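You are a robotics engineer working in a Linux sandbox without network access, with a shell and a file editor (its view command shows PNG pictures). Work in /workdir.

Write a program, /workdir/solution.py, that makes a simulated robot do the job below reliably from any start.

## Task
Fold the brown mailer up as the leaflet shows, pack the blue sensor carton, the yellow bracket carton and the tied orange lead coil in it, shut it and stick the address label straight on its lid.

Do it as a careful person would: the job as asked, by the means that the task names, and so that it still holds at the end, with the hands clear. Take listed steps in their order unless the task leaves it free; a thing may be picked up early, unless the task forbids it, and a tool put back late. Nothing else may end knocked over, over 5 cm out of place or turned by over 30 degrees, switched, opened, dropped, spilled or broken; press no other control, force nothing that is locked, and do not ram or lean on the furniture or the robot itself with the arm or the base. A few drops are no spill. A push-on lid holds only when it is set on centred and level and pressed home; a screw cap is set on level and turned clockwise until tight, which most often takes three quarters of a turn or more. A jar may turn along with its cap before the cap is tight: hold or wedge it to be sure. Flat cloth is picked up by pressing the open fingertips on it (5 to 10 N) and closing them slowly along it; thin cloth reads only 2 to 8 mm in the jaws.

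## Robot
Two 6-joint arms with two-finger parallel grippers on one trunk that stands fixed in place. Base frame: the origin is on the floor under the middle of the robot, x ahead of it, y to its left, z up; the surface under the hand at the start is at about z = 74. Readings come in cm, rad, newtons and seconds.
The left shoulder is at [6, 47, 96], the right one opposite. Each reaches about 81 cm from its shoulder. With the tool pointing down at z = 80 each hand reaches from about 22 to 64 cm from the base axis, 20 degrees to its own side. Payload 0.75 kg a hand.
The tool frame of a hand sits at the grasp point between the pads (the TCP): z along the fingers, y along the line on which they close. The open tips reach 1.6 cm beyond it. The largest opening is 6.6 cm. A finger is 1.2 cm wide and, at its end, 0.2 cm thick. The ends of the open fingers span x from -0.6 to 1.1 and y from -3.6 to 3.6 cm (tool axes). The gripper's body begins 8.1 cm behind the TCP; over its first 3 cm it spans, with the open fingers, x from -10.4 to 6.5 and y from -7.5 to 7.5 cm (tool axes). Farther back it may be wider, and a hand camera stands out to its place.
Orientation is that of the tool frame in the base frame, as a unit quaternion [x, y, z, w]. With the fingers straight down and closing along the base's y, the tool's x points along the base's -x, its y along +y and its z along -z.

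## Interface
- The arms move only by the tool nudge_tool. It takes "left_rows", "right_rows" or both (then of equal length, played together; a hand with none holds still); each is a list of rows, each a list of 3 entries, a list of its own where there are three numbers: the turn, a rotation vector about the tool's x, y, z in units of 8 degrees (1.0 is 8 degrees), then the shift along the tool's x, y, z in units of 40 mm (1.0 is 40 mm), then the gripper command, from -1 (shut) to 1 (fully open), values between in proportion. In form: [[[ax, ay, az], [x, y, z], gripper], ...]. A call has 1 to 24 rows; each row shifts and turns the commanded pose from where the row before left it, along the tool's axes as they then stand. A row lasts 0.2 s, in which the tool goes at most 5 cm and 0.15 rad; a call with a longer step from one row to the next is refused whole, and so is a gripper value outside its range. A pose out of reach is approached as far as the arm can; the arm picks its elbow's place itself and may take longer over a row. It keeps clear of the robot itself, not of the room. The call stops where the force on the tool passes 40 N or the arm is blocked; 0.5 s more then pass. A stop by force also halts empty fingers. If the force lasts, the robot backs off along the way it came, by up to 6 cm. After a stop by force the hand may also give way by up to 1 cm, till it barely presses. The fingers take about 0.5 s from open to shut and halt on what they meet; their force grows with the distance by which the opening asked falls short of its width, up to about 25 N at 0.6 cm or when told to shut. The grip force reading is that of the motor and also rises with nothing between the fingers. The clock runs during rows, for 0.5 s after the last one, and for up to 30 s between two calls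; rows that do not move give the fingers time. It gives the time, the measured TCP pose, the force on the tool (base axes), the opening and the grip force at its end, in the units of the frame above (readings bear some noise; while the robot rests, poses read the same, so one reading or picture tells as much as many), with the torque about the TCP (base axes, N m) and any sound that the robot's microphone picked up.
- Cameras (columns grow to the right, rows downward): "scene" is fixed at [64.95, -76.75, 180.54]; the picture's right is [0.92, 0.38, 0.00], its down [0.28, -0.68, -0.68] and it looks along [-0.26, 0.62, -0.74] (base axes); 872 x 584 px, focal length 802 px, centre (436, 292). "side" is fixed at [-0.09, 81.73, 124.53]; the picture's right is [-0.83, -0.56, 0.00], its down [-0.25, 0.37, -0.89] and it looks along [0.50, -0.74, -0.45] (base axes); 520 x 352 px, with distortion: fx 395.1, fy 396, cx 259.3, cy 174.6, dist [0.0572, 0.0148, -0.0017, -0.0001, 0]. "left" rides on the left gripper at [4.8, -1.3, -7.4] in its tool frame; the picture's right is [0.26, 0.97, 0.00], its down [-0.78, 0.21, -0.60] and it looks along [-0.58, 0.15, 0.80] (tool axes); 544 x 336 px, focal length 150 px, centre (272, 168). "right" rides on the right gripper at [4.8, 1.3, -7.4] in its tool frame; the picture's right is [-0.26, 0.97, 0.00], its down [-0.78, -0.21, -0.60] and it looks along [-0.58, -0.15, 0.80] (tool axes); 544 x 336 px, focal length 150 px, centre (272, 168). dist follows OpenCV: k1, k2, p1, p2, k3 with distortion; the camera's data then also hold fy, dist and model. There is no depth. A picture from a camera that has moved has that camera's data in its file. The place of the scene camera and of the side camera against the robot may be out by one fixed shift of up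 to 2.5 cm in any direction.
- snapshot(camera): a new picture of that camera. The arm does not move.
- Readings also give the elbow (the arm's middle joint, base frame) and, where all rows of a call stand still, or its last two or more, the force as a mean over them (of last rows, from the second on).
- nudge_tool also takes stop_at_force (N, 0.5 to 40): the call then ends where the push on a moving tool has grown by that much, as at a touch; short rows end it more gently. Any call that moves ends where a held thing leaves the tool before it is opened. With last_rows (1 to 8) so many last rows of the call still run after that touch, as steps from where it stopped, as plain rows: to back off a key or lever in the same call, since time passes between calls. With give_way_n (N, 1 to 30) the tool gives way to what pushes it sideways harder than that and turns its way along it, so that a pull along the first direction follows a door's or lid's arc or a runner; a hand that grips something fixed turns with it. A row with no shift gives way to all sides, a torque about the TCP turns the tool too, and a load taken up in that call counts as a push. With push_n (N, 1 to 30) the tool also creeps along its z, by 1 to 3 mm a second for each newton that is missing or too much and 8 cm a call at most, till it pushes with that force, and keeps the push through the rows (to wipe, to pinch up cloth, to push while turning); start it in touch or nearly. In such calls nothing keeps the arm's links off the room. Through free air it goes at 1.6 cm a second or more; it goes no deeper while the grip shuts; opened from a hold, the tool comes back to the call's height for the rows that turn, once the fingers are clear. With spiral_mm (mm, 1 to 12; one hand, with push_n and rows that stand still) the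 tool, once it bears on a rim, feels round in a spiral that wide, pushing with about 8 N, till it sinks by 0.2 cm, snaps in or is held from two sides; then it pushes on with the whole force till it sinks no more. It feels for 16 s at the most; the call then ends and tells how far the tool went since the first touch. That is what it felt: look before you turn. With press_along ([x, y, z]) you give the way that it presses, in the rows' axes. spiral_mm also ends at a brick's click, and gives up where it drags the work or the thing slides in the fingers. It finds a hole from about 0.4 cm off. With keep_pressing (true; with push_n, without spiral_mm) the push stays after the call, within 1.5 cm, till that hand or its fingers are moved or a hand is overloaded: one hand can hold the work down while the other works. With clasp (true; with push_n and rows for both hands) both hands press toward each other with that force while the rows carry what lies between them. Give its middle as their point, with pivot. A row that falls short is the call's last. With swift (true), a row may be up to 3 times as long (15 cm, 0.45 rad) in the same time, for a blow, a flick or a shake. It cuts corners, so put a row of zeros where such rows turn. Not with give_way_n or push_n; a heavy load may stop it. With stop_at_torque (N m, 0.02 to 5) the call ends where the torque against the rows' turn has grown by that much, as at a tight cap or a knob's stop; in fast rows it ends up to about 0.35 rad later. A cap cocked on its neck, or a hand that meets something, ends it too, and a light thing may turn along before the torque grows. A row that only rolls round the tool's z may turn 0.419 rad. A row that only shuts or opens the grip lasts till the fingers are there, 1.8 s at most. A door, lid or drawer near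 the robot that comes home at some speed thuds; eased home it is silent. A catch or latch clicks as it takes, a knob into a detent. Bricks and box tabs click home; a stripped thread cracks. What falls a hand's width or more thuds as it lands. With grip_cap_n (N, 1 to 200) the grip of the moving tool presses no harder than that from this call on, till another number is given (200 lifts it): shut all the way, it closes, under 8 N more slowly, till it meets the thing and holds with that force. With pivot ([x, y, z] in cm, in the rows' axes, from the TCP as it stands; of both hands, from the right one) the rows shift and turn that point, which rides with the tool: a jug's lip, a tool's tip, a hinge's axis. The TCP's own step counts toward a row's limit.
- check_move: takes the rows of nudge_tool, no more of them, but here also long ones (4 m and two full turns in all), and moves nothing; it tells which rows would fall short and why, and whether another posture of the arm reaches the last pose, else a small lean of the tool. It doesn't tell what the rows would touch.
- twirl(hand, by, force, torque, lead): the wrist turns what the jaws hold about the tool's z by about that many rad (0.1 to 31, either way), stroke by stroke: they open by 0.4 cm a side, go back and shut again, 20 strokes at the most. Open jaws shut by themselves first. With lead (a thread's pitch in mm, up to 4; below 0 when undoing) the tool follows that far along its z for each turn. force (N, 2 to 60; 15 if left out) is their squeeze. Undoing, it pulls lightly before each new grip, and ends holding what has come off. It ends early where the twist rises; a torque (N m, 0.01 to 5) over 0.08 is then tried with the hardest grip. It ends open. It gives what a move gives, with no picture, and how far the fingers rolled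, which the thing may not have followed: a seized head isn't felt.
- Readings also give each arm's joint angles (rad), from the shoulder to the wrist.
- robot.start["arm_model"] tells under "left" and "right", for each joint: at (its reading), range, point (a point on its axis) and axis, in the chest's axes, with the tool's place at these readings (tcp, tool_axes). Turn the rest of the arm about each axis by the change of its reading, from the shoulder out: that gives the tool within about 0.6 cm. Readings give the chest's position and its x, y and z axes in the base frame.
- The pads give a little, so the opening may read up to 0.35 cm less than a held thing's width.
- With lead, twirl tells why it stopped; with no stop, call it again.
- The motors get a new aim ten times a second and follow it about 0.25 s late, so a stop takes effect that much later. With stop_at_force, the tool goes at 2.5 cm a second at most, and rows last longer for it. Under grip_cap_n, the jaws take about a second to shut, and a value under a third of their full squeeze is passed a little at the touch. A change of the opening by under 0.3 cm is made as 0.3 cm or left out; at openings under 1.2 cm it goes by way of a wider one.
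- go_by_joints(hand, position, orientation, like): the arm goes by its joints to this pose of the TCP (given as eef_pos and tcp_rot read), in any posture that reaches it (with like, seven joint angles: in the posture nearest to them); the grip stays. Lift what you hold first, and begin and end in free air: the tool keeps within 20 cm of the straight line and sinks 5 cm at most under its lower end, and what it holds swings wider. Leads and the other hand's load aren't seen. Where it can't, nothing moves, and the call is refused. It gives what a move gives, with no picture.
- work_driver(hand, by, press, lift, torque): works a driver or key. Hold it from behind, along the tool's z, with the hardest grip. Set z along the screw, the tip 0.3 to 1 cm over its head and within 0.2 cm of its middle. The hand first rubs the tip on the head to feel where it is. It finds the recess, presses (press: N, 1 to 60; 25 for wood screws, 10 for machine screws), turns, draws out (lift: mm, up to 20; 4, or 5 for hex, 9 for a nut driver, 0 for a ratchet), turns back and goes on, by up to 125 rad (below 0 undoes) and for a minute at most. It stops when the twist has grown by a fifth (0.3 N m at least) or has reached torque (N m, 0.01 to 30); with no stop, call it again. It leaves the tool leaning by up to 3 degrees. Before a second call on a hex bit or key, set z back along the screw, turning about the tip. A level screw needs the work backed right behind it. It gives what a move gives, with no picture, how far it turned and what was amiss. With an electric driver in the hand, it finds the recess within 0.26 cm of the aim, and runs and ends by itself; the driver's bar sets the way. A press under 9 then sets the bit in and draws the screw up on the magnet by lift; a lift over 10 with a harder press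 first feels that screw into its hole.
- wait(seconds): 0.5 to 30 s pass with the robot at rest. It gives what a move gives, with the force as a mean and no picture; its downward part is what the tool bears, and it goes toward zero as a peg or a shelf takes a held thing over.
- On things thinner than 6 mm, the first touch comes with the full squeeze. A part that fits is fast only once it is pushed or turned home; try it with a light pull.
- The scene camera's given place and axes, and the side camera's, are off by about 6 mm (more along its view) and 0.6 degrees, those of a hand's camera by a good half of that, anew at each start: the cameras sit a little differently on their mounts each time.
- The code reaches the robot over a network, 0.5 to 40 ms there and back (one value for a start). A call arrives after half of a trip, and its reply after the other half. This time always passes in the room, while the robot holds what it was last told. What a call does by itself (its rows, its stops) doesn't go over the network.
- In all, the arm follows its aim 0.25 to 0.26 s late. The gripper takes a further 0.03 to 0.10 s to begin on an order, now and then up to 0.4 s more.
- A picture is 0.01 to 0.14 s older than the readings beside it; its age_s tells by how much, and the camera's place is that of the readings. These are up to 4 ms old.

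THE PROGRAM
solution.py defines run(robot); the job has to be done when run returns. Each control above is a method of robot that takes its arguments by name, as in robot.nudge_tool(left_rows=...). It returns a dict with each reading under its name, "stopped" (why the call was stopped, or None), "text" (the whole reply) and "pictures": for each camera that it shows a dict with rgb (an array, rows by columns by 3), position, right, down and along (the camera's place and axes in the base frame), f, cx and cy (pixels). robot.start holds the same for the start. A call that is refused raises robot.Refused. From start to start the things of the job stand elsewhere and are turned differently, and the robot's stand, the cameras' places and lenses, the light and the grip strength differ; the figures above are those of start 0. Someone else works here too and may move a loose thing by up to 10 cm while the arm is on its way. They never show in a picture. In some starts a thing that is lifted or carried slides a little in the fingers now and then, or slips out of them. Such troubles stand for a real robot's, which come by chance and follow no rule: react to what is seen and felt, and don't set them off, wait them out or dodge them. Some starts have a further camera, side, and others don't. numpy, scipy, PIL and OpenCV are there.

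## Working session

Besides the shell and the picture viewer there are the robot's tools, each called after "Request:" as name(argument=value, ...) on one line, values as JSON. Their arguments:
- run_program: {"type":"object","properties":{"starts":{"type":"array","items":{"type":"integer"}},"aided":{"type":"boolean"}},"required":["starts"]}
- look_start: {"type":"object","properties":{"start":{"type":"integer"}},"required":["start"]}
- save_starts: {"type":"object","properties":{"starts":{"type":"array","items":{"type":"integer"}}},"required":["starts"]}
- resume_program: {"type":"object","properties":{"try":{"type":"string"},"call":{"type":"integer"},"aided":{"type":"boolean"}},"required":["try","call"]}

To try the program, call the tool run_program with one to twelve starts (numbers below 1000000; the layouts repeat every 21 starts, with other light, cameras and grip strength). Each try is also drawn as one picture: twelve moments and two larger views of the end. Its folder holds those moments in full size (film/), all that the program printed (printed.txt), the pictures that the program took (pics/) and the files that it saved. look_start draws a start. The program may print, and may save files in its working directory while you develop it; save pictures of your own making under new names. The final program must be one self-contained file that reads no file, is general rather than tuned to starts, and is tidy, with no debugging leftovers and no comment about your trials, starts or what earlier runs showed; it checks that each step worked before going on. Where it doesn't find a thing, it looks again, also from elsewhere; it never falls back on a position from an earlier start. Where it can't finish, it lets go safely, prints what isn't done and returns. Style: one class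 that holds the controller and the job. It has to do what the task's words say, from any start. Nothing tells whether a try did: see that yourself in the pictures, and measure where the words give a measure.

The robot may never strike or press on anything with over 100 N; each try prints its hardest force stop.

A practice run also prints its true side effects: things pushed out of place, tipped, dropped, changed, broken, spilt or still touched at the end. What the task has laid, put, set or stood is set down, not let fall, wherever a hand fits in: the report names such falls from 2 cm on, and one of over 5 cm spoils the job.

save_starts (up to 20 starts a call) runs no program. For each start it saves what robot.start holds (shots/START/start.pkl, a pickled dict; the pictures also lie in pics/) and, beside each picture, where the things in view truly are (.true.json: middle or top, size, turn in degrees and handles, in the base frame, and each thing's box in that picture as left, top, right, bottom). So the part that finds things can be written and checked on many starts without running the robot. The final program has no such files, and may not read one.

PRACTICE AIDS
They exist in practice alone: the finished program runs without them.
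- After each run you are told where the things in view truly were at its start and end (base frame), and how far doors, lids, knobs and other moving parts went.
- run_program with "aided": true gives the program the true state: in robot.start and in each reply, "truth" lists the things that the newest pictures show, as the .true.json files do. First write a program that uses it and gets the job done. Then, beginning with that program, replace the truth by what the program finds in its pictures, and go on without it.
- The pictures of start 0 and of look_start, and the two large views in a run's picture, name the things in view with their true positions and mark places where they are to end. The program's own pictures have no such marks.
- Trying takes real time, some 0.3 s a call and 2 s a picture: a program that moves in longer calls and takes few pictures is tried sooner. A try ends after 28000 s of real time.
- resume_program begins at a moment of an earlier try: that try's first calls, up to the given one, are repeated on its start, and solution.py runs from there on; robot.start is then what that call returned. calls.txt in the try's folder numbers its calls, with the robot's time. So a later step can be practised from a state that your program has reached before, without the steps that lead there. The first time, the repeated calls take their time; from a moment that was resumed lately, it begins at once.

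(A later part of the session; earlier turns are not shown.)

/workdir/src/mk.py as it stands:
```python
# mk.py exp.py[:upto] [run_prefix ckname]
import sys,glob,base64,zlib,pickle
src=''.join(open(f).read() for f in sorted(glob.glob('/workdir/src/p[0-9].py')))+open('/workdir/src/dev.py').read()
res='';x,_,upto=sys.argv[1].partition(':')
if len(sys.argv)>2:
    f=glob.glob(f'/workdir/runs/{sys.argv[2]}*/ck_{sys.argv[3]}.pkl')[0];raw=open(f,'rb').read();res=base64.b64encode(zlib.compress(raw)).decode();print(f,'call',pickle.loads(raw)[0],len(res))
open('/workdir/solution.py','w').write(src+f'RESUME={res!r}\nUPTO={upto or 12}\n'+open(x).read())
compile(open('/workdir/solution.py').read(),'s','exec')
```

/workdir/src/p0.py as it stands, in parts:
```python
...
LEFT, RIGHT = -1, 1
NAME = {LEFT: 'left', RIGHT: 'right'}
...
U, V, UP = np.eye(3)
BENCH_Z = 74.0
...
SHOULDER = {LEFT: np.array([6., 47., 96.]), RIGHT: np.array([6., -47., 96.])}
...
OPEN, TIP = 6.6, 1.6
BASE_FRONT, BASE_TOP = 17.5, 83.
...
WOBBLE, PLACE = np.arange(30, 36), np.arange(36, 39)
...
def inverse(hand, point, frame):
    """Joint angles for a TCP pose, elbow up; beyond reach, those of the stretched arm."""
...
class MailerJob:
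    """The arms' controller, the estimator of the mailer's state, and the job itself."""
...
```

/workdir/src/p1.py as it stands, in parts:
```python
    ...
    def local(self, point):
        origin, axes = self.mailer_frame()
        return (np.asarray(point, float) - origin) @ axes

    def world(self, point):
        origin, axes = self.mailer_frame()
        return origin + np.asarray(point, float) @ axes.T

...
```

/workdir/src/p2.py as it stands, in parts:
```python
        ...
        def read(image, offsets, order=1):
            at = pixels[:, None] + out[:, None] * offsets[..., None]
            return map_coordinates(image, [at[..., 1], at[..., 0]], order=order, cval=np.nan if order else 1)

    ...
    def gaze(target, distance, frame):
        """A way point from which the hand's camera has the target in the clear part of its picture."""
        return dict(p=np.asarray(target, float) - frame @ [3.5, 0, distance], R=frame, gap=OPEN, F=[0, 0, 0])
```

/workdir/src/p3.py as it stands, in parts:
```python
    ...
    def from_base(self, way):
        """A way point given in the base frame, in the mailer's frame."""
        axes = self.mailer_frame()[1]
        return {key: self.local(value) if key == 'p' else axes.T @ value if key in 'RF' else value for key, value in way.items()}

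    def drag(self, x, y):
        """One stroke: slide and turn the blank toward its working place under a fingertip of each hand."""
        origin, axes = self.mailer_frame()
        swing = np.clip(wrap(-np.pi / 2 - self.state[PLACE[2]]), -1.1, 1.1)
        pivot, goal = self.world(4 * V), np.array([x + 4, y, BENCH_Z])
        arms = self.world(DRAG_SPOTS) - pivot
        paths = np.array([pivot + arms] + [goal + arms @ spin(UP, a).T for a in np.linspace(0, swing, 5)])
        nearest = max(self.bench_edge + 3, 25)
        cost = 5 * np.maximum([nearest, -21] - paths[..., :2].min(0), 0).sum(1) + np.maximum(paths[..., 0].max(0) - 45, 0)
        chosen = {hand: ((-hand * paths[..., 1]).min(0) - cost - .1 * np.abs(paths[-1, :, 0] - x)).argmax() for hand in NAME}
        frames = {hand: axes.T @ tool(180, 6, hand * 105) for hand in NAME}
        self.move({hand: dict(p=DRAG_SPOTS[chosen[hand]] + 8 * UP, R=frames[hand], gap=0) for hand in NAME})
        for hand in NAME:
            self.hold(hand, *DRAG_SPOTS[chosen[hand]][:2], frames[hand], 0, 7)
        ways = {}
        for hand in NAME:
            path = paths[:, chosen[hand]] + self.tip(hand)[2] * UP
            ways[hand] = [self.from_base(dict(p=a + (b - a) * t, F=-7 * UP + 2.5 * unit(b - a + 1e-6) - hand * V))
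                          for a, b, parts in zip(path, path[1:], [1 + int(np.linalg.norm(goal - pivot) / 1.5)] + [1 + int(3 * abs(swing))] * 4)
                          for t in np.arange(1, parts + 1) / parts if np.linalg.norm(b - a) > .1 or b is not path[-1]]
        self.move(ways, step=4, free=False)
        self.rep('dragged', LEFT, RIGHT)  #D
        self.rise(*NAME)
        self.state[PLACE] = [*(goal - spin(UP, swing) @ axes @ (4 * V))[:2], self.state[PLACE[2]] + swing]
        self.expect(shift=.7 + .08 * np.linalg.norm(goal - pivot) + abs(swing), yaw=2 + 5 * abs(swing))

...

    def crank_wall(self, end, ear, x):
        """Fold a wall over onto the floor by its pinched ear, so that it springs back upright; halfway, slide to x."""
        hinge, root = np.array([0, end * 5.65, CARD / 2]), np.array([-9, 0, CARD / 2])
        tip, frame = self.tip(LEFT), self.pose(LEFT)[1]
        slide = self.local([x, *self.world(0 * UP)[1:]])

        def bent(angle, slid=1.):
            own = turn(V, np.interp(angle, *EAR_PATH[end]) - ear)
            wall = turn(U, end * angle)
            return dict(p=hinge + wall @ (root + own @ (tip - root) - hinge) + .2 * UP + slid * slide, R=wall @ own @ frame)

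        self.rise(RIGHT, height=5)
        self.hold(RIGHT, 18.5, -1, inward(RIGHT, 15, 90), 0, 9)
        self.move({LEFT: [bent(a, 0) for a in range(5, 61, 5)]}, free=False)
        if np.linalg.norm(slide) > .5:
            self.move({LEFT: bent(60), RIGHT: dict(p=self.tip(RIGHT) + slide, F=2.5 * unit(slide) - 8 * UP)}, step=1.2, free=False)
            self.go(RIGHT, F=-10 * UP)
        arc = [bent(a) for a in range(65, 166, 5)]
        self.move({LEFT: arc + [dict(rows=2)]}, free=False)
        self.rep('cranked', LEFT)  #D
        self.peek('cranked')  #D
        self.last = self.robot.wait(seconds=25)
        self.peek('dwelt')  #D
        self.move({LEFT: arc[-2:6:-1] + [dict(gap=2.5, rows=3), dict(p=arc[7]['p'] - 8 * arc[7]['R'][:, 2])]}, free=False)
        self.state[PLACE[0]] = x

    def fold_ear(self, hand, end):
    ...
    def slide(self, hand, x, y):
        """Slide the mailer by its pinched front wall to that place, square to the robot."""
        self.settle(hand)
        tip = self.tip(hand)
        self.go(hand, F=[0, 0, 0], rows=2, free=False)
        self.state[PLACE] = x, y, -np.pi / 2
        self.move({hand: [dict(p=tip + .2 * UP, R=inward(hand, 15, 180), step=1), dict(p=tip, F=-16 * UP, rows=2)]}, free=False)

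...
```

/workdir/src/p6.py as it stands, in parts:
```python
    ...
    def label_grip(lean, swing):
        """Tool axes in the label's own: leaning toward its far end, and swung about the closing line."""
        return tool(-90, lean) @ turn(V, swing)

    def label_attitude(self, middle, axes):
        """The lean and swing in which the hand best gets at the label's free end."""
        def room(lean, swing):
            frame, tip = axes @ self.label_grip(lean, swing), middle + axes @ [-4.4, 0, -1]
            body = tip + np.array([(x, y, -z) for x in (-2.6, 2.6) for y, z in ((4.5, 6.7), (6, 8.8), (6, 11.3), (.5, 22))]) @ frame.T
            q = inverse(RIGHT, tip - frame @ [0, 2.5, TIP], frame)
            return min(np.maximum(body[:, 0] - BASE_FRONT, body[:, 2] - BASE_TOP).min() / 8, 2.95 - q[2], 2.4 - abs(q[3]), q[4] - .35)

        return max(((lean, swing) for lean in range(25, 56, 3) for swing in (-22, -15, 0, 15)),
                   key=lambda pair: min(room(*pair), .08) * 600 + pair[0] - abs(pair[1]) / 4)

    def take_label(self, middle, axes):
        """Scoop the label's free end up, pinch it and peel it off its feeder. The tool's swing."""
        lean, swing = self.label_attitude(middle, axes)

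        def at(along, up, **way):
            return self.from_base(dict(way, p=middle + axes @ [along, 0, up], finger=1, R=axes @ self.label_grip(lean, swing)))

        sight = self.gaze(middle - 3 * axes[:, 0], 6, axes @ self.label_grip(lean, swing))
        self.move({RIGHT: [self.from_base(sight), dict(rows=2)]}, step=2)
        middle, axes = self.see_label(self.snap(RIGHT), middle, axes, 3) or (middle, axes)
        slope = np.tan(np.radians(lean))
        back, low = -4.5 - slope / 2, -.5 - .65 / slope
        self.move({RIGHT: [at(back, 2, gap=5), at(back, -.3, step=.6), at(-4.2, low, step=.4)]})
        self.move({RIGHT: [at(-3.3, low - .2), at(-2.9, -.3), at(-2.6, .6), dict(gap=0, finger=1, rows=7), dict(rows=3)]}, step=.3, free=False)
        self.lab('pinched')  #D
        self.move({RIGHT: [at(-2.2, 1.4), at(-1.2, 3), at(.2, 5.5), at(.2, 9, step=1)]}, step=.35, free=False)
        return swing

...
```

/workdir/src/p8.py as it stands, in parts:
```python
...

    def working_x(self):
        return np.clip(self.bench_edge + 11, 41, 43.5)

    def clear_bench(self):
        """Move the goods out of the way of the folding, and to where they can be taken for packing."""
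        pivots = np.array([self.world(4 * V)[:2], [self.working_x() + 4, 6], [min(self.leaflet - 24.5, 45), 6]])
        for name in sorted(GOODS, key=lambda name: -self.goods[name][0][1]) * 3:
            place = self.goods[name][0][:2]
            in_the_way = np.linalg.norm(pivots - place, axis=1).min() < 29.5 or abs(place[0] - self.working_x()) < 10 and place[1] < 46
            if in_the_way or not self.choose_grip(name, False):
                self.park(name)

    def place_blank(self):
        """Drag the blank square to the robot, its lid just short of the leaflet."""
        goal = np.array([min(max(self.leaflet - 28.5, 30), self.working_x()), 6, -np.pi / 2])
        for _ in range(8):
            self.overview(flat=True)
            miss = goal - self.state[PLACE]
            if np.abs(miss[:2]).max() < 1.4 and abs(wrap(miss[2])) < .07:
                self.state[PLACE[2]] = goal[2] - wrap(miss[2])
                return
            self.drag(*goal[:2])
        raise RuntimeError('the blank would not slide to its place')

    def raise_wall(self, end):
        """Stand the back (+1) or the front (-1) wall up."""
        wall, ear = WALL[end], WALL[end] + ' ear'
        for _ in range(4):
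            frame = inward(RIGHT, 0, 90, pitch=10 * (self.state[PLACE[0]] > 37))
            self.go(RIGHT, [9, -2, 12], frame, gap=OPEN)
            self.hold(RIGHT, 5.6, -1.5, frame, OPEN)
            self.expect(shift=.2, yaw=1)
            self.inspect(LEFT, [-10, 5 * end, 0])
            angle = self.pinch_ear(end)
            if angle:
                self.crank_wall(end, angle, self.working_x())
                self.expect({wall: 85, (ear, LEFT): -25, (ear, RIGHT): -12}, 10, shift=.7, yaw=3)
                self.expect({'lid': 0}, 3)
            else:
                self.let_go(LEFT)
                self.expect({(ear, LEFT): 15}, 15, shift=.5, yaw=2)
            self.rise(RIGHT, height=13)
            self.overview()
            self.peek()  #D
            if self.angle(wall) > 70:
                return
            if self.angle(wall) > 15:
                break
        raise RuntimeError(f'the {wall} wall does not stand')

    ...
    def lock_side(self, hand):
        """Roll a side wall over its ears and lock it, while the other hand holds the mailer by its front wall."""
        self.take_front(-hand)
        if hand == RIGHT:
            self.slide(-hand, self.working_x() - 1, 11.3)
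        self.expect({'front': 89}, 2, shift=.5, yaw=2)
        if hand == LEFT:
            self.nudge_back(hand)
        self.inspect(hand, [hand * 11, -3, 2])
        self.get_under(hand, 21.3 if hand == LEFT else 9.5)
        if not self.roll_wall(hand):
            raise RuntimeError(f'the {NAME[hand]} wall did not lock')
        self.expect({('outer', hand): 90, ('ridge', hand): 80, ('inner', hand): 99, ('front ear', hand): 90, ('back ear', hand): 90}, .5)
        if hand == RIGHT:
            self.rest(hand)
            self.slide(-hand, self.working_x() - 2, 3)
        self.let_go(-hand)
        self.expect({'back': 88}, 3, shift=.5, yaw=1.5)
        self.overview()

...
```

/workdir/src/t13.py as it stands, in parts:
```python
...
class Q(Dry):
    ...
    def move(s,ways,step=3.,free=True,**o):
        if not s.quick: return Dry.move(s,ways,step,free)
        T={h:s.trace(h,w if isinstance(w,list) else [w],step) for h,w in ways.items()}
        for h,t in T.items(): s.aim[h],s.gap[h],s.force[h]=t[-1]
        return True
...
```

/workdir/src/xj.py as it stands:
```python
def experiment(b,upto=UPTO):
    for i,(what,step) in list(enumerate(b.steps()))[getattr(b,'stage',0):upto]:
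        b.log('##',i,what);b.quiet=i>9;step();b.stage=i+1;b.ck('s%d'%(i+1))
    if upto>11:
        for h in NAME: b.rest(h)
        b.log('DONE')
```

```bash
cd /workdir/src; python3 - <<'EOF'
s=open('p3.py').read()
s=s.replace("        chosen = {hand: ((-hand * paths[..., 1]).min(0) - cost - .1 * np.abs(paths[-1, :, 0] - x)).argmax() for hand in NAME}",
"""        far = {hand: np.maximum(np.linalg.norm((paths - SHOULDER[hand])[..., :2], axis=2).max(0) - 57, 0) for hand in NAME}
        chosen = {hand: ((-hand * paths[..., 1]).min(0) - cost - 9 * far[hand] - .1 * np.abs(paths[-1, :, 0] - x)).argmax() for hand in NAME}""")
s=s.replace("def crank_wall(self, end, ear, x):","def crank_wall(self, end, ear, x, y):").replace("halfway, slide to x.","halfway, slide to x, y.")
s=s.replace("slide = self.local([x, *self.world(0 * UP)[1:]])","slide = self.local([x, y, BENCH_Z])").replace("        self.state[PLACE[0]] = x\n","        self.state[PLACE[:2]] = x, y\n")
open('p3.py','w').write(s)
s=open('p8.py').read()
s=s.replace("self.crank_wall(end, angle, self.working_x())","self.crank_wall(end, angle, self.working_x(), 6)")
s=s.replace("np.clip(self.bench_edge + 11, 41, 43.5)","np.clip(self.bench_edge + 10, 41, 43.5)")
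s=s.replace("    def working_x(self):","    def starting_x(self):\n        return np.clip(min(self.leaflet - 28.5, self.bench_edge + 13), 30, 36.3)\n\n    def working_x(self):")
s=s.replace("[min(self.leaflet - 24.5, 45), 6]]","[self.starting_x() + 4, 9]]")
s=s.replace("goal = np.array([min(max(self.leaflet - 28.5, 30), self.working_x()), 6, -np.pi / 2])","goal = np.array([self.starting_x(), 9, -np.pi / 2])")
s=s.replace("np.abs(miss[:2]).max() < 1.4","np.abs(miss[:2]).max() < 1.2")
s=s.replace("self.slide(-hand, self.working_x() - 2, 3)","self.slide(-hand, 39.5, 2.5)")
open('p8.py','w').write(s)
s=open('p6.py').read()
a=s.index("        def room(lean");b=s.index("    def take_label")
s=s[:a]+'''        def room(lean, swing):
            frame, tip = axes @ self.label_grip(lean, swing), middle + axes @ [-4.4, 0, -1]
            body = tip + np.array([(x, y, -z) for x in (-2.6, 2.6) for y, z in ((4.5, 6.7), (6, 8.8), (6, 11.3), (.5, 22))]) @ frame.T
            q = np.array([inverse(RIGHT, tip + axes @ shift - frame @ [0, 2.5, TIP], frame) for shift in ([0, 0, 0], [-2, 2, 5], [4, 0, 10])])
            return min(np.maximum(body[:, 0] - BASE_FRONT, body[:, 2] - BASE_TOP).min() / 8, q[:, 4].min() - .3,
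                       ([2.95, 2.4, 2.75] - np.abs(q[:, [2, 3, 5]])).min())

        return max(((lean, swing) for lean in range(25, 56, 3) for swing in (-15, -8, 0, 8, 15)),
                   key=lambda pair: min(room(*pair), .08) * 600 + pair[0] - abs(pair[1]) / 4)

'''+s[b:]
s=s.replace("self.gaze(middle - 3 * axes[:, 0], 6, axes @ self.label_grip(lean, swing))","dict(at(-5.5, 4.5), gap=OPEN)").replace("self.move({RIGHT: [self.from_base(sight), dict(rows=2)]}, step=2)","self.move({RIGHT: [sight, dict(rows=2)]}, step=2)")
open('p6.py','w').write(s)
s=open('t13.py').read()
s=s.replace("    def drag(s","    def label_attitude(s,*a): r=MailerJob.label_attitude(s,*a);s.out.append(str(r));return r\n    def drag(s")
open('t13.py','w').write(s)
EOF
python3 mk.py xj.py; python3 t13.py "range(21)"; grep -n "sight" p6.py
```

```text
0 21.0 62 o[42 48] drag drag drag b[40  8] y[41  3] o[39 -2] (55, 0)
1 19.5 64 b[41 48] o[55 48] y[48 56] drag b[40  8] y[41  3] o[39 -2] (55, 15)
2 17.5 64 y[38 49] b[41 59] o[33 66] drag b[40  8] y[41  3] o[39 -2] (37, 0)
3 21.5 63 b[44 48] y[33 48] o[48 58] drag drag b[40  8] y[41  3] o[39 -2] (43, 8)
4 19.5 66 o[42 48] b[33 54] y[49 56] drag drag b[40  8] y[41  3] o[39 -2] (31, 15)
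5 26.5 72 y[44 48] o[34 48] drag drag b[40  8] y[41  3] o[39 -2] (55, 15)
6 19.0 68 o[36 48] b[42 56] y[33 60] drag b[40  8] y[41  3] o[39 -2] (43, 15)
unreachable 1 [43.4   7.19 12.  ] 0.8 [   5.   -5.  133.   52.   21. -152.]
7 22.5 68 b[45 48] y[34 48] o[47 58] drag b[40  8] y[41  3] o[39 -2] (55, 0) FAIL stick the label on take_label move tracethe right hand cannot reach where it has to
8 27.5 72 b[36 48] y[40 58] o[46 48] drag drag drag b[40  8] y[41  3] o[39 -2] (55, 8)
9 21.5 64 o[33 48] y[44 48] b[38 57] drag b[40  8] y[41  3] o[39 -2] (55, 0)
10 20.0 66 y[42 48] o[33 54] drag drag drag b[40  8] y[41  3] o[39 -2] (28, -8)
11 22.0 73 y[35 48] o[44 52] drag drag b[40  8] y[41  3] o[39 -2] (55, 0)
12 27.0 76 b[36 48] y[46 52] o[37 59] drag b[40  8] y[41  3] o[39 -2] (55, 8)
unreachable 1 [43.65 -3.76 12.  ] 0.7777777777777778 [   5.  -18.  145.   49.   26. -148.]
13 17.5 63 y[35 48] b[43 55] drag b[40  8] y[41  3] o[39 -2] (55, -8) FAIL stick the label on take_label move tracethe right hand cannot reach where it has to
14 18.4 68 o[40 48] y[44 58] drag b[40  8] y[41  3] o[39 -2] (55, 15)
15 18.5 59 b[33 48] y[54 48] drag b[40  8] y[41  3] o[39 -2] (46, 0)
16 21.5 71 o[40 48] y[33 56] b[42 62] drag drag b[40  8] y[41  3] o[39 -2] (55, 0)
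17 22.5 67 y[45 48] o[34 48] drag b[40  8] y[41  3] o[39 -2] (55, 8)
unreachable 1 [44.9  -7.51 12.  ] 0.7777777777777778 [   1.  -23.  149.   50.   31. -152.]
18 20.0 67 o[44 48] y[33 48] b[38 57] drag drag b[40  8] y[41  3] o[39 -2] (55, -8) FAIL stick the label on take_label move tracethe right hand cannot reach where it has to
19 28.0 73 b[40 48] y[43 58] o[34 55] drag drag drag b[40  8] y[41  3] o[39 -2] (55, 0)
20 22.8 66 b[36 48] y[46 48] drag b[40  8] y[41  3] o[39 -2] (34, 8)
66:        sight = dict(at(-5.5, 4.5), gap=OPEN)
67:        self.move({RIGHT: [sight, dict(rows=2)]}, step=2)
```

```bash
cd /workdir/src; wc -l *.py; cat p0.py p1.py
```

```text
    75 dev.py
    51 dry.py
     8 mk.py
    11 off.py
   174 p0.py
   177 p1.py
   234 p2.py
   259 p3.py
   112 p4.py
    79 p5.py
   123 p6.py
   126 p7.py
   217 p8.py
     7 reach.py
    11 rec.py
    26 t1.py
    21 t10.py
    12 t11.py
     8 t12.py
    47 t13.py
    25 t14.py
     7 t2.py
     8 t3.py
    15 t4.py
    21 t5.py
    22 t6.py
     7 t7.py
    26 t8.py
    19 t9.py
    20 tips.py
    11 x1.py
    17 x10.py
    11 x11.py
    26 x12.py
     7 x13.py
    12 x14.py
    11 x15.py
    10 x16.py
     4 x17.py
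    31 x2.py
     6 x3.py
    39 x4.py
    15 x5.py
    16 x6.py
    23 x7.py
    20 x8.py
    13 x9.py
     6 xh.py
     6 xj.py
  2232 total
"""Fold a die-cut mailer, pack it, shut it and label it, with two arms and their hand cameras.

Lengths are in cm, forces in N, and angles in degrees unless they are joint readings or estimator
states. The job is written in the mailer's frame: origin under the middle of its floor, u to the
right, v toward the lid, z up. A hand, like a side of the mailer, is -1 (left) or +1 (right).
"""
import re

import cv2
import numpy as np
from scipy.ndimage import map_coordinates
from scipy.spatial.transform import Rotation

LEFT, RIGHT = -1, 1
NAME = {LEFT: 'left', RIGHT: 'right'}
WALL = {1: 'back', -1: 'front'}
U, V, UP = np.eye(3)
BENCH_Z = 74.0

# Arm: shoulders, links, joint ranges (rad) and joint stiffness (N m / rad).
SHOULDER = {LEFT: np.array([6., 47., 96.]), RIGHT: np.array([6., -47., 96.])}
UPPER_ARM, FOREARM, WRIST = np.array([5.955, 0., 30.]), 30., 19.97
JOINT_LOW = np.array([-3.0, -1.78, .07, -3.0, .15, -3.0])
JOINT_HIGH = np.array([3.0, 1.19, 3.07, 3.0, 2.16, 3.0])
STIFFNESS = np.array([43., 265., 227., 78., 37., 10.4])
OPEN, TIP = 6.6, 1.6
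BASE_FRONT, BASE_TOP = 17.5, 83.

# An open fingertip's corner (tool axes); in the left camera, the two borders that leave it and their normals (px).
FINGER_CORNER = np.array([.85, 3.36, TIP])
FINGER_BORDERS = {-1: [[(-30, 3), (-.1, -1)], [(-.8, 13), (1, .06)]], 1: [[(27, 14), (.46, -.89)], [(-5, 11), (-.91, -.42)]]}

# Die-cut: for each panel its parent, a point on its crease, the crease's axis and its outline.
CARD = .3
PANELS = {
    'floor': (None, None, None, [(-9.32, -5.65), (9.32, -5.65), (9.32, 5.65), (-9.32, 5.65)]),
    'front': ('floor', (0, -5.65), -U, [(-9, -11.36), (-1, -11.36), (-.7, -10.65), (0, -10.35), (.7, -10.65),
                                        (1, -11.36), (9, -11.36), (9, -5.65), (-9, -5.65)]),
    'back': ('floor', (0, 5.65), U, [(-9, 5.65), (9, 5.65), (9, 11.45), (-9, 11.45)]),
    'lid': ('back', (0, 11.45), U, [(-8.2, 11.45), (8.2, 11.45), (8.2, 22.42), (-8.2, 22.42)]),
    'tuck': ('lid', (0, 22.42), U, [(-7.7, 22.42), (7.7, 22.42), (7.7, 26), (7.3, 27.1), (6.1, 27.7),
                                    (-6.1, 27.7), (-7.3, 27.1), (-7.7, 26)]),
}
SIDE_PANELS = {
    'front ear': ('front', 9, [(9, -11.2), (11.6, -11), (14, -9.6), (14, -6.3), (13.7, -5.9), (9, -5.9)]),
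    'back ear': ('back', 9, [(9, 5.9), (13.7, 5.9), (14, 6.3), (14, 9.6), (11.6, 11), (9, 11.2)]),
    'outer': ('floor', 9.32, [(9.32, -5.65), (15.13, -5.65), (15.13, 5.65), (9.32, 5.65)]),
    'ridge': ('outer', 15.13, [(15.13, -5.35), (15.81, -5.35), (15.81, 5.35), (15.13, 5.35)]),
    'inner': ('ridge', 15.81, [(15.81, -5.35), (21.25, -5.05), (21.25, -4), (21.65, -3.8), (21.65, -2.2),
                               (21.25, -2), (21.25, 2), (21.65, 2.2), (21.65, 3.8), (21.25, 4), (21.25, 5.05),
                               (15.81, 5.35)]),
    'wing': ('lid', 8.2, [(8.2, 11.5), (9.6, 12), (10.75, 13), (11.9, 14.5), (13, 16.3), (13, 19.9), (8.2, 21.8)]),
}
PANELS.update({(name, s): ((parent, s) if parent in SIDE_PANELS else parent, (s * crease, 0), -s * V,
                           [(s * u, v) for u, v in outline[::s]])
               for s in NAME for name, (parent, crease, outline) in SIDE_PANELS.items()})

# Spots by which the flat blank may be dragged, and the frame in which the mailer stands square to the robot.
DRAG_SPOTS = np.array([(s * u, v, 0.) for s in NAME for u, v in ((18.5, -2.5), (18.5, 2.5), (12, -3), (12, 3), (11.5, 8.3), (11.3, -8.3), (6, -8.7),
                                                                (10.7, 17), (5.5, 20), (5, 25), (5, 14), (2, -8))])
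SQUARE = np.array([[0., 1, 0], [-1, 0, 0], [0, 0, 1]])

# While a wall is cranked over by an ear: the wall's angles, and the ear's that keep the hand off the bench.
EAR_PATH = {1: ((0, 20, 60, 90, 120, 170), (78, 60, 25, -5, -45, -78)),
            -1: ((0, 20, 40, 70, 90, 150, 170), (88, 88, 75, 22, 2, -45, -47))}

# Rolling a side wall over: u and z of the inner fingertip, the tool's lean, its opening and its pitch.
ROLL_ENTRY = ((22, 8, 35, 0, 0), (23, 1.6, 40, 0, 0), (21.5, 1.6, 48, 0, 0), (19.8, 1.9, 52, 0, 0), (18.6, 2, 52, 0, 0))
ROLL_OVER = ((16.6, 4.7, 60, 0, 0), (14.4, 7.2, 60, 3, 0), (11.8, 8.3, 60, 5.4, 0), (9.5, 8.7, 60, 5.4, 0),
             (7.9, 8.5, 60, 5.4, 0), (6.6, 7.6, 55, 5.4, 3), (6.1, 6.2, 50, 5.4, 7), (6.1, 4.7, 35, 4.4, 13),
             (6.2, 3.6, 18, 3.8, 19), (6.3, 2.4, 6, 3.7, 23), (6.4, 1.1, 0, 3.7, 24))
ROLL_SQUEEZE = ((7.2, 1.3, -4, 2.6, 24), (7.8, 1.5, -4, 1.9, 24), (8.3, 1.7, -4, 1.2, 24), (8.6, 1.8, -4, .2, 24))

LID_HINGE, LID_LENGTH, LID_TOP = np.array([0, 5.65, 5.95]), 10.97, 6.1

# The label: its size, its height on the feeder (base frame), and its middle on the lid.
LABEL_SIZE, LABEL_Z, LABEL_PLACE = (8., 6.), 81.5, np.array([2.3, .15, LID_TOP])

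# The goods, in the order of packing: their size; the point where the jaws take them, and the jaws' width before and
# after; their place in the mailer, how far they are slid left to it, and the tool's lean there.
GOODS = {'blue sensor carton': ((7.4, 3.6, 1.8), (np.zeros(3), OPEN, 4.4), (-5.1, .6, 1.2, -12)),
         'yellow bracket carton': ((5.6, 3.6, 1.8), (-V, OPEN, 4.3), (-.7, 1.6, 1.5, 0)),
         'orange lead coil': ((5.2, 5.2, 1.7), (-2 * U, 3.2, 2.7), (4.9, -.6, 0, 0))}

# Where the left hand has room to turn (base frame).
FREE = np.array([38., 42., BENCH_Z])

# The plan of the bench: the base-frame places of its cells.
CELL = .5
PLAN = np.dstack([*np.mgrid[8:86:CELL, -58:76:CELL], np.full((156, 268), BENCH_Z)])

# Estimator state: per hand 6 joint offsets, 3 of base shift and 6 of camera mount; then a twist of
# the camera that holds for one picture only, the mailer's x, y and yaw, and its crease angles.
HAND_STATE = {LEFT: np.arange(15), RIGHT: np.arange(15, 30)}
WOBBLE, PLACE = np.arange(30, 36), np.arange(36, 39)
CREASE = {name: 38 + i for i, name in enumerate(PANELS) if i}
HAND_SPREAD = [.035] * 6 + [.5] * 3 + [.3] * 3 + [.007] * 3
WOBBLE_SPREAD = [.1] * 3 + [.005] * 3


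def unit(v):
    return np.asarray(v, float) / np.linalg.norm(v)


def spin(axis, rad=1.):
    """The matrix of a turn by the rotation vector axis * rad."""
    return cv2.Rodrigues(np.asarray(axis, float) * rad)[0]


def turn(axis, degrees):
    return spin(axis, np.radians(degrees))


def wrap(rad):
    return (rad + np.pi) % (2 * np.pi) - np.pi


def tool(camera_side, lean=0., toward=0.):
    """Tool axes: fingers down with the camera at that bearing, then the tips leant toward a bearing."""
    return turn(turn(UP, toward) @ -V, lean) @ turn(UP, camera_side) @ np.diag([1., -1., -1.])


def inward(hand, lean, camera_side=-90., toward=180., pitch=0.):
    """Tool axes for a hand that leans in from its own side and pitches its tips toward the lid.

    The bearings are the right hand's, and are mirrored for the left.
    """
    return turn(turn(UP, 90 + hand * (toward - 90)) @ -V, lean) @ turn(U, pitch) @ tool(90 + hand * (camera_side - 90))


def forward(hand, q):
    """TCP, tool axes, and each joint's axis and a point on it."""
    point, frame, axes, points = SHOULDER[hand], np.eye(3), [], []
    links = (0 * UP, UPPER_ARM, FOREARM * UP, 0 * UP, 0 * UP, WRIST * UP)
    for angle, axis, link in zip(q, (UP, V, V, UP, V, UP), links):
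        axes.append(frame @ axis)
        points.append(point)
        frame = frame @ spin(axis, angle)
        point = point + frame @ link
    return point, frame, np.array(axes), np.array(points)


def inverse(hand, point, frame):
    """Joint angles for a TCP pose, elbow up; beyond reach, those of the stretched arm."""
    wrist = point - WRIST * frame[:, 2] - SHOULDER[hand]
    out, far, upper = np.hypot(*wrist[:2]), np.linalg.norm(wrist), np.linalg.norm(UPPER_ARM)
    waist = np.arctan2(wrist[1], wrist[0])
    first = np.arctan2(out, wrist[2]) - np.arccos(min((upper ** 2 + far ** 2 - FOREARM ** 2) / (2 * upper * far), 1))
    second = np.arctan2(out - upper * np.sin(first), wrist[2] - upper * np.cos(first)) % (2 * np.pi)
    shoulder = first - np.arctan2(UPPER_ARM[0], UPPER_ARM[2])
    rest = (spin(UP, waist) @ spin(V, second)).T @ frame
    return np.array([waist, shoulder, second - shoulder, np.arctan2(rest[1, 2], rest[0, 2]),
                     np.arccos(np.clip(rest[2, 2], -1, 1)), np.arctan2(rest[2, 1], -rest[2, 0])])


class MailerJob:
    """The arms' controller, the estimator of the mailer's state, and the job itself."""

    def __init__(self, robot):
        self.robot, self.last = robot, robot.start
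        self.state = np.zeros(39 + len(CREASE))
        self.cover = np.diag(np.square(HAND_SPREAD * 2 + WOBBLE_SPREAD + [0.] * (3 + len(CREASE))) + 1e-6)
        self.command, self.aim, self.gap, self.force, self.heading, self.lag, self.mount = ({} for _ in range(7))
        for hand in NAME:
            point, frame = self.command[hand] = self.reading(hand)
            place, axes = self.stated_camera(self.last['pictures'][NAME[hand]])
            self.mount[hand] = frame.T @ (place - point), frame.T @ axes
            self.aim[hand], self.force[hand] = self.joints(hand), np.zeros(3)
            self.gap[hand] = min(self.opening(hand), OPEN)
            self.heading[hand], self.lag[hand] = np.zeros(6), np.zeros((2, 6))
        self.cast, self.clicks, self.packing = {}, 0, False
        self.tips = []  #D
        self.state[PLACE] = 35, 0, -np.pi / 2
        self.bench_edge, self.leaflet, self.goods, self.views = 33., 58., {}, []

    # ------------------------------------------------------------------ arms

    def reading(self, hand):
        return (np.array(self.last[NAME[hand] + '_eef_pos'], float),
                Rotation.from_quat(self.last[NAME[hand] + '_tcp_rot']).as_matrix())

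    def joints(self, hand):
        return inverse(hand, *self.reading(hand))

    def opening(self, hand):
        return self.last[NAME[hand] + '_finger_gap']

    def mailer_frame(self, state=None):
        x, y, yaw = (self.state if state is None else state)[PLACE]
        return np.array([x, y, BENCH_Z]), spin(UP, yaw)

    def local(self, point):
        origin, axes = self.mailer_frame()
        return (np.asarray(point, float) - origin) @ axes

    def world(self, point):
        origin, axes = self.mailer_frame()
        return origin + np.asarray(point, float) @ axes.T

    def pose(self, hand, q=None):
        """The calibrated TCP pose in the mailer's frame, as read or at the joint readings q."""
        error = self.state[HAND_STATE[hand]]
        point, frame = forward(hand, (self.joints(hand) if q is None else q) + error[:6])[:2]
        return self.local(point + error[6:9]), self.mailer_frame()[1].T @ frame

    def solve(self, hand, point, frame):
        """The joint readings for a TCP pose in the mailer's frame, or None where it is out of reach."""
        error = self.state[HAND_STATE[hand]]
        q = inverse(hand, self.world(point) - error[6:9], self.mailer_frame()[1] @ frame)
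        reached = q[2] > .25 and (q - error[:6] > JOINT_LOW).all() and (q - error[:6] < JOINT_HIGH).all()
        return q - error[:6] if reached else None

    def tip(self, hand, finger=0):
        """Where a fingertip (+1 or -1 along the tool's y, 0 between the two) is."""
        point, frame = self.pose(hand)
        return point + frame @ [0, finger * self.opening(hand) / 2, TIP]

    def felt(self, hand):
        return np.array(self.last[NAME[hand] + '_force']) @ self.mailer_frame()[1]

    def settle(self, hand):
        """Plan on from where the hand is, not from where it was sent."""
        self.aim[hand] = self.joints(hand)

    def swing_and_roll(self, hand, point, frame):
        """The tool's lean as a rotation vector, and its roll, unwrapped about the wrist's middle."""
        axis = np.cross(frame[:, 2], UP)
        swing = axis / (np.linalg.norm(axis) + 1e-9) * np.arccos(np.clip(-frame[2, 2], -1, 1))
        side = spin(swing).T @ frame[:, 0]
        out = self.world(point - WRIST * frame[:, 2]) - SHOULDER[hand]
        middle = np.arctan2(out[1], out[0]) + np.pi - self.state[PLACE[2]]
        return np.r_[swing, middle + wrap(np.arctan2(side[1], side[0]) - middle)]

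    def trace(self, hand, ways, step):
        """Cut way points into rows of (joint readings, opening, force).

        A way point may give: p, the place of a fingertip; finger, which one; R, the tool's axes; gap;
        F, the force to bear on the work; step, the longest step; rows, the least number of rows.
        """
        rows = [(self.aim[hand], self.gap[hand], self.force[hand])]
        for way in ways:
            q, gap, force = rows[-1]
            point, frame = self.pose(hand, q)
            lever = np.array([0, way.get('finger', 0) / 2, 0])
            start = point + frame @ (lever * gap + TIP * UP)
            end, end_frame = np.array(way.get('p', start), float), way.get('R', frame)
            end_gap, end_force = way.get('gap', gap), np.array(way.get('F', force), float)
            attitude = self.swing_and_roll(hand, start, frame)
            change = self.swing_and_roll(hand, end, end_frame) - attitude
            if np.trace(frame.T @ end_frame) > 2.7:
                change[3] = wrap(change[3])
            count = int(np.ceil(max(way.get('rows', 1), np.linalg.norm(end - start) / way.get('step', step),
                                    np.linalg.norm(change) / .125, abs(end_gap - gap) / 1.7)))
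            for t in np.arange(1, count + 1) / count:
                *swing, roll = attitude + t * change
                frame, width = spin(swing) @ tool(np.degrees(roll)), gap + t * (end_gap - gap)
                q = self.solve(hand, start + t * (end - start) - frame @ (lever * width + TIP * UP), frame)
                if q is None or np.abs(q - rows[-1][0]).max() > 1:
                    self.log('unreachable', hand, way, t, rows[-1][0])  #D
                    raise RuntimeError(f'the {NAME[hand]} hand cannot reach where it has to')
                rows.append((q, width, force + t * (end_force - force)))
        return rows[1:]

    @staticmethod
    def friction(hand, q, torque):
        """How far (rad) each joint trails its command; it grows with the load on the joint."""
        reach = forward(hand, q)[1][:2, 2] @ [np.cos(q[0]), np.sin(q[0])]
        elbow = 3.45 * np.sin(q[1] + q[2]) + .72 * reach
        shoulder = elbow + 5.7 * np.sin(q[1]) + 1.14 * np.cos(q[1])
        return np.array([5.5, .2 + 2 * abs(shoulder - torque[1]), 6 + .8 * abs(elbow - torque[2]), 2, 2.2, 5]) / 1000

    def compensate(self, hand, rows):
        """The poses to command so that the soft joints follow the rows and bear their forces."""
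        mark, run, poses = self.joints(hand), np.zeros(6), []
        for q, gap, force in rows:
            moved = np.abs(q - mark) > .001
            heading = np.where(moved, np.sign(q - mark), self.heading[hand])
            run = run * (heading == self.heading[hand]) + np.abs(q - mark) * moved
            mark, self.heading[hand] = np.where(moved, q, mark), heading
            point, _, axes, points = forward(hand, q)
            torque = np.cross(axes, point - points) @ self.mailer_frame()[1] @ force / 100
            learnt = (self.lag[hand][0] * (1 + heading) + self.lag[hand][1] * (1 - heading)) / 2
            lead = learnt + heading * self.friction(hand, q, torque) + torque / STIFFNESS
            poses.append((*forward(hand, q + lead)[:2], gap))
        return poses, run

    def play(self, poses, carrying=False):
        """Send hands through commanded poses, {hand: [(point, axes, opening)]}. True unless they were stopped.

        The robot also stops when card slips from between the fingers; unless a thing is carried, it is sent on.
        """
        count, done, slips = max(map(len, poses.values())), 0, 0
        while done < count:
            rows, at, marks = {NAME[hand] + '_rows': [] for hand in poses}, dict(self.command), []
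            while done < count and len(marks) < 24:
                steps = {hand: (p[done][0] - at[hand][0], Rotation.from_matrix(at[hand][1].T @ p[done][1]).as_rotvec())
                         for hand, p in poses.items()}
                parts = 1 + int(max(max(np.linalg.norm(a) / 4.8, np.linalg.norm(b) / .145) for a, b in steps.values()))
                for hand, (shift, twist) in steps.items():
                    point, frame = at[hand]
                    rows[NAME[hand] + '_rows'].append([(np.degrees(twist) / 8 / parts).tolist(), (shift @ frame / 4 / parts).tolist(),
                                                       float(np.clip(2 * poses[hand][done][2] / OPEN - 1, -1, 1))])
                    at[hand] = point + shift / parts, frame @ spin(twist / parts)
                marks.append(done)
                done += parts == 1
            self.last = self.robot.nudge_tool(**rows)
            self.clicks += self.last.get('heard', '').count('click')
            self.heard()  #D
            stop = self.last['stopped']
            short = [hand for hand in poses if any(key.startswith(NAME[hand] + ' hand out of reach') for key in self.last)]
            if stop or short: self.log('!!!', stop, [(k, v) for k, v in self.last.items() if 'reach' in k])  #D
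            if not stop:
                self.command = at
                for hand in short:
                    self.command[hand] = self.compensate(hand, [(self.joints(hand), 0, self.force[hand])])[0][0][:2]
                continue
            idle = {hand: (*at[hand], self.gap[hand]) for hand in NAME if hand not in poses}
            self.command, row = {hand: self.reading(hand) for hand in NAME}, re.search(r'row (\d+)', stop)
            if 'left the tool' in stop and row and not carrying and slips < 5:
                poses, done = {**poses, **{hand: [pose] * count for hand, pose in idle.items()}}, marks[int(row[1]) - 1]
                slips += 1
                continue
            for hand in poses:
                self.force[hand] = np.zeros(3)
                self.settle(hand)
            if any(self.force[hand].any() for hand in idle):
                self.play({hand: [pose] for hand, pose in idle.items()})
            return False
        return True

    def move(self, ways, step=3., free=True, carrying=False):
        """Move one hand or both, {hand: way points}; in free air the joints' lag is learnt. True if not stopped."""
        traces = {hand: self.trace(hand, way if isinstance(way, list) else [way], step) for hand, way in ways.items()}
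        count = max(map(len, traces.values()))
        poses, runs, before = {}, {}, dict(self.command)
        for hand, trace in traces.items():
            poses[hand], runs[hand] = self.compensate(hand, [trace[((i + 1) * len(trace) - 1) // count] for i in range(count)])
            self.aim[hand], self.gap[hand], self.force[hand] = trace[-1]
        if not self.play(poses, carrying):
            return False
        for hand in ways:
            gentle = np.linalg.norm(poses[hand][-1][0] - ([before[hand]] + poses[hand])[-2][0]) < 1.4
            if free and gentle and not self.force[hand].any():
                miss = np.clip(self.aim[hand] - self.joints(hand), -.01, .01) * (runs[hand] > .01)
                self.lag[hand] += miss * (.45 + .15 * np.outer([1, -1], self.heading[hand]))
        return True

    def go(self, hand, p=None, R=None, free=True, **way):
        """Move one hand to one way point."""
        way.update({key: value for key, value in (('p', p), ('R', R)) if value is not None})
        return self.move({hand: way}, free=free)
```

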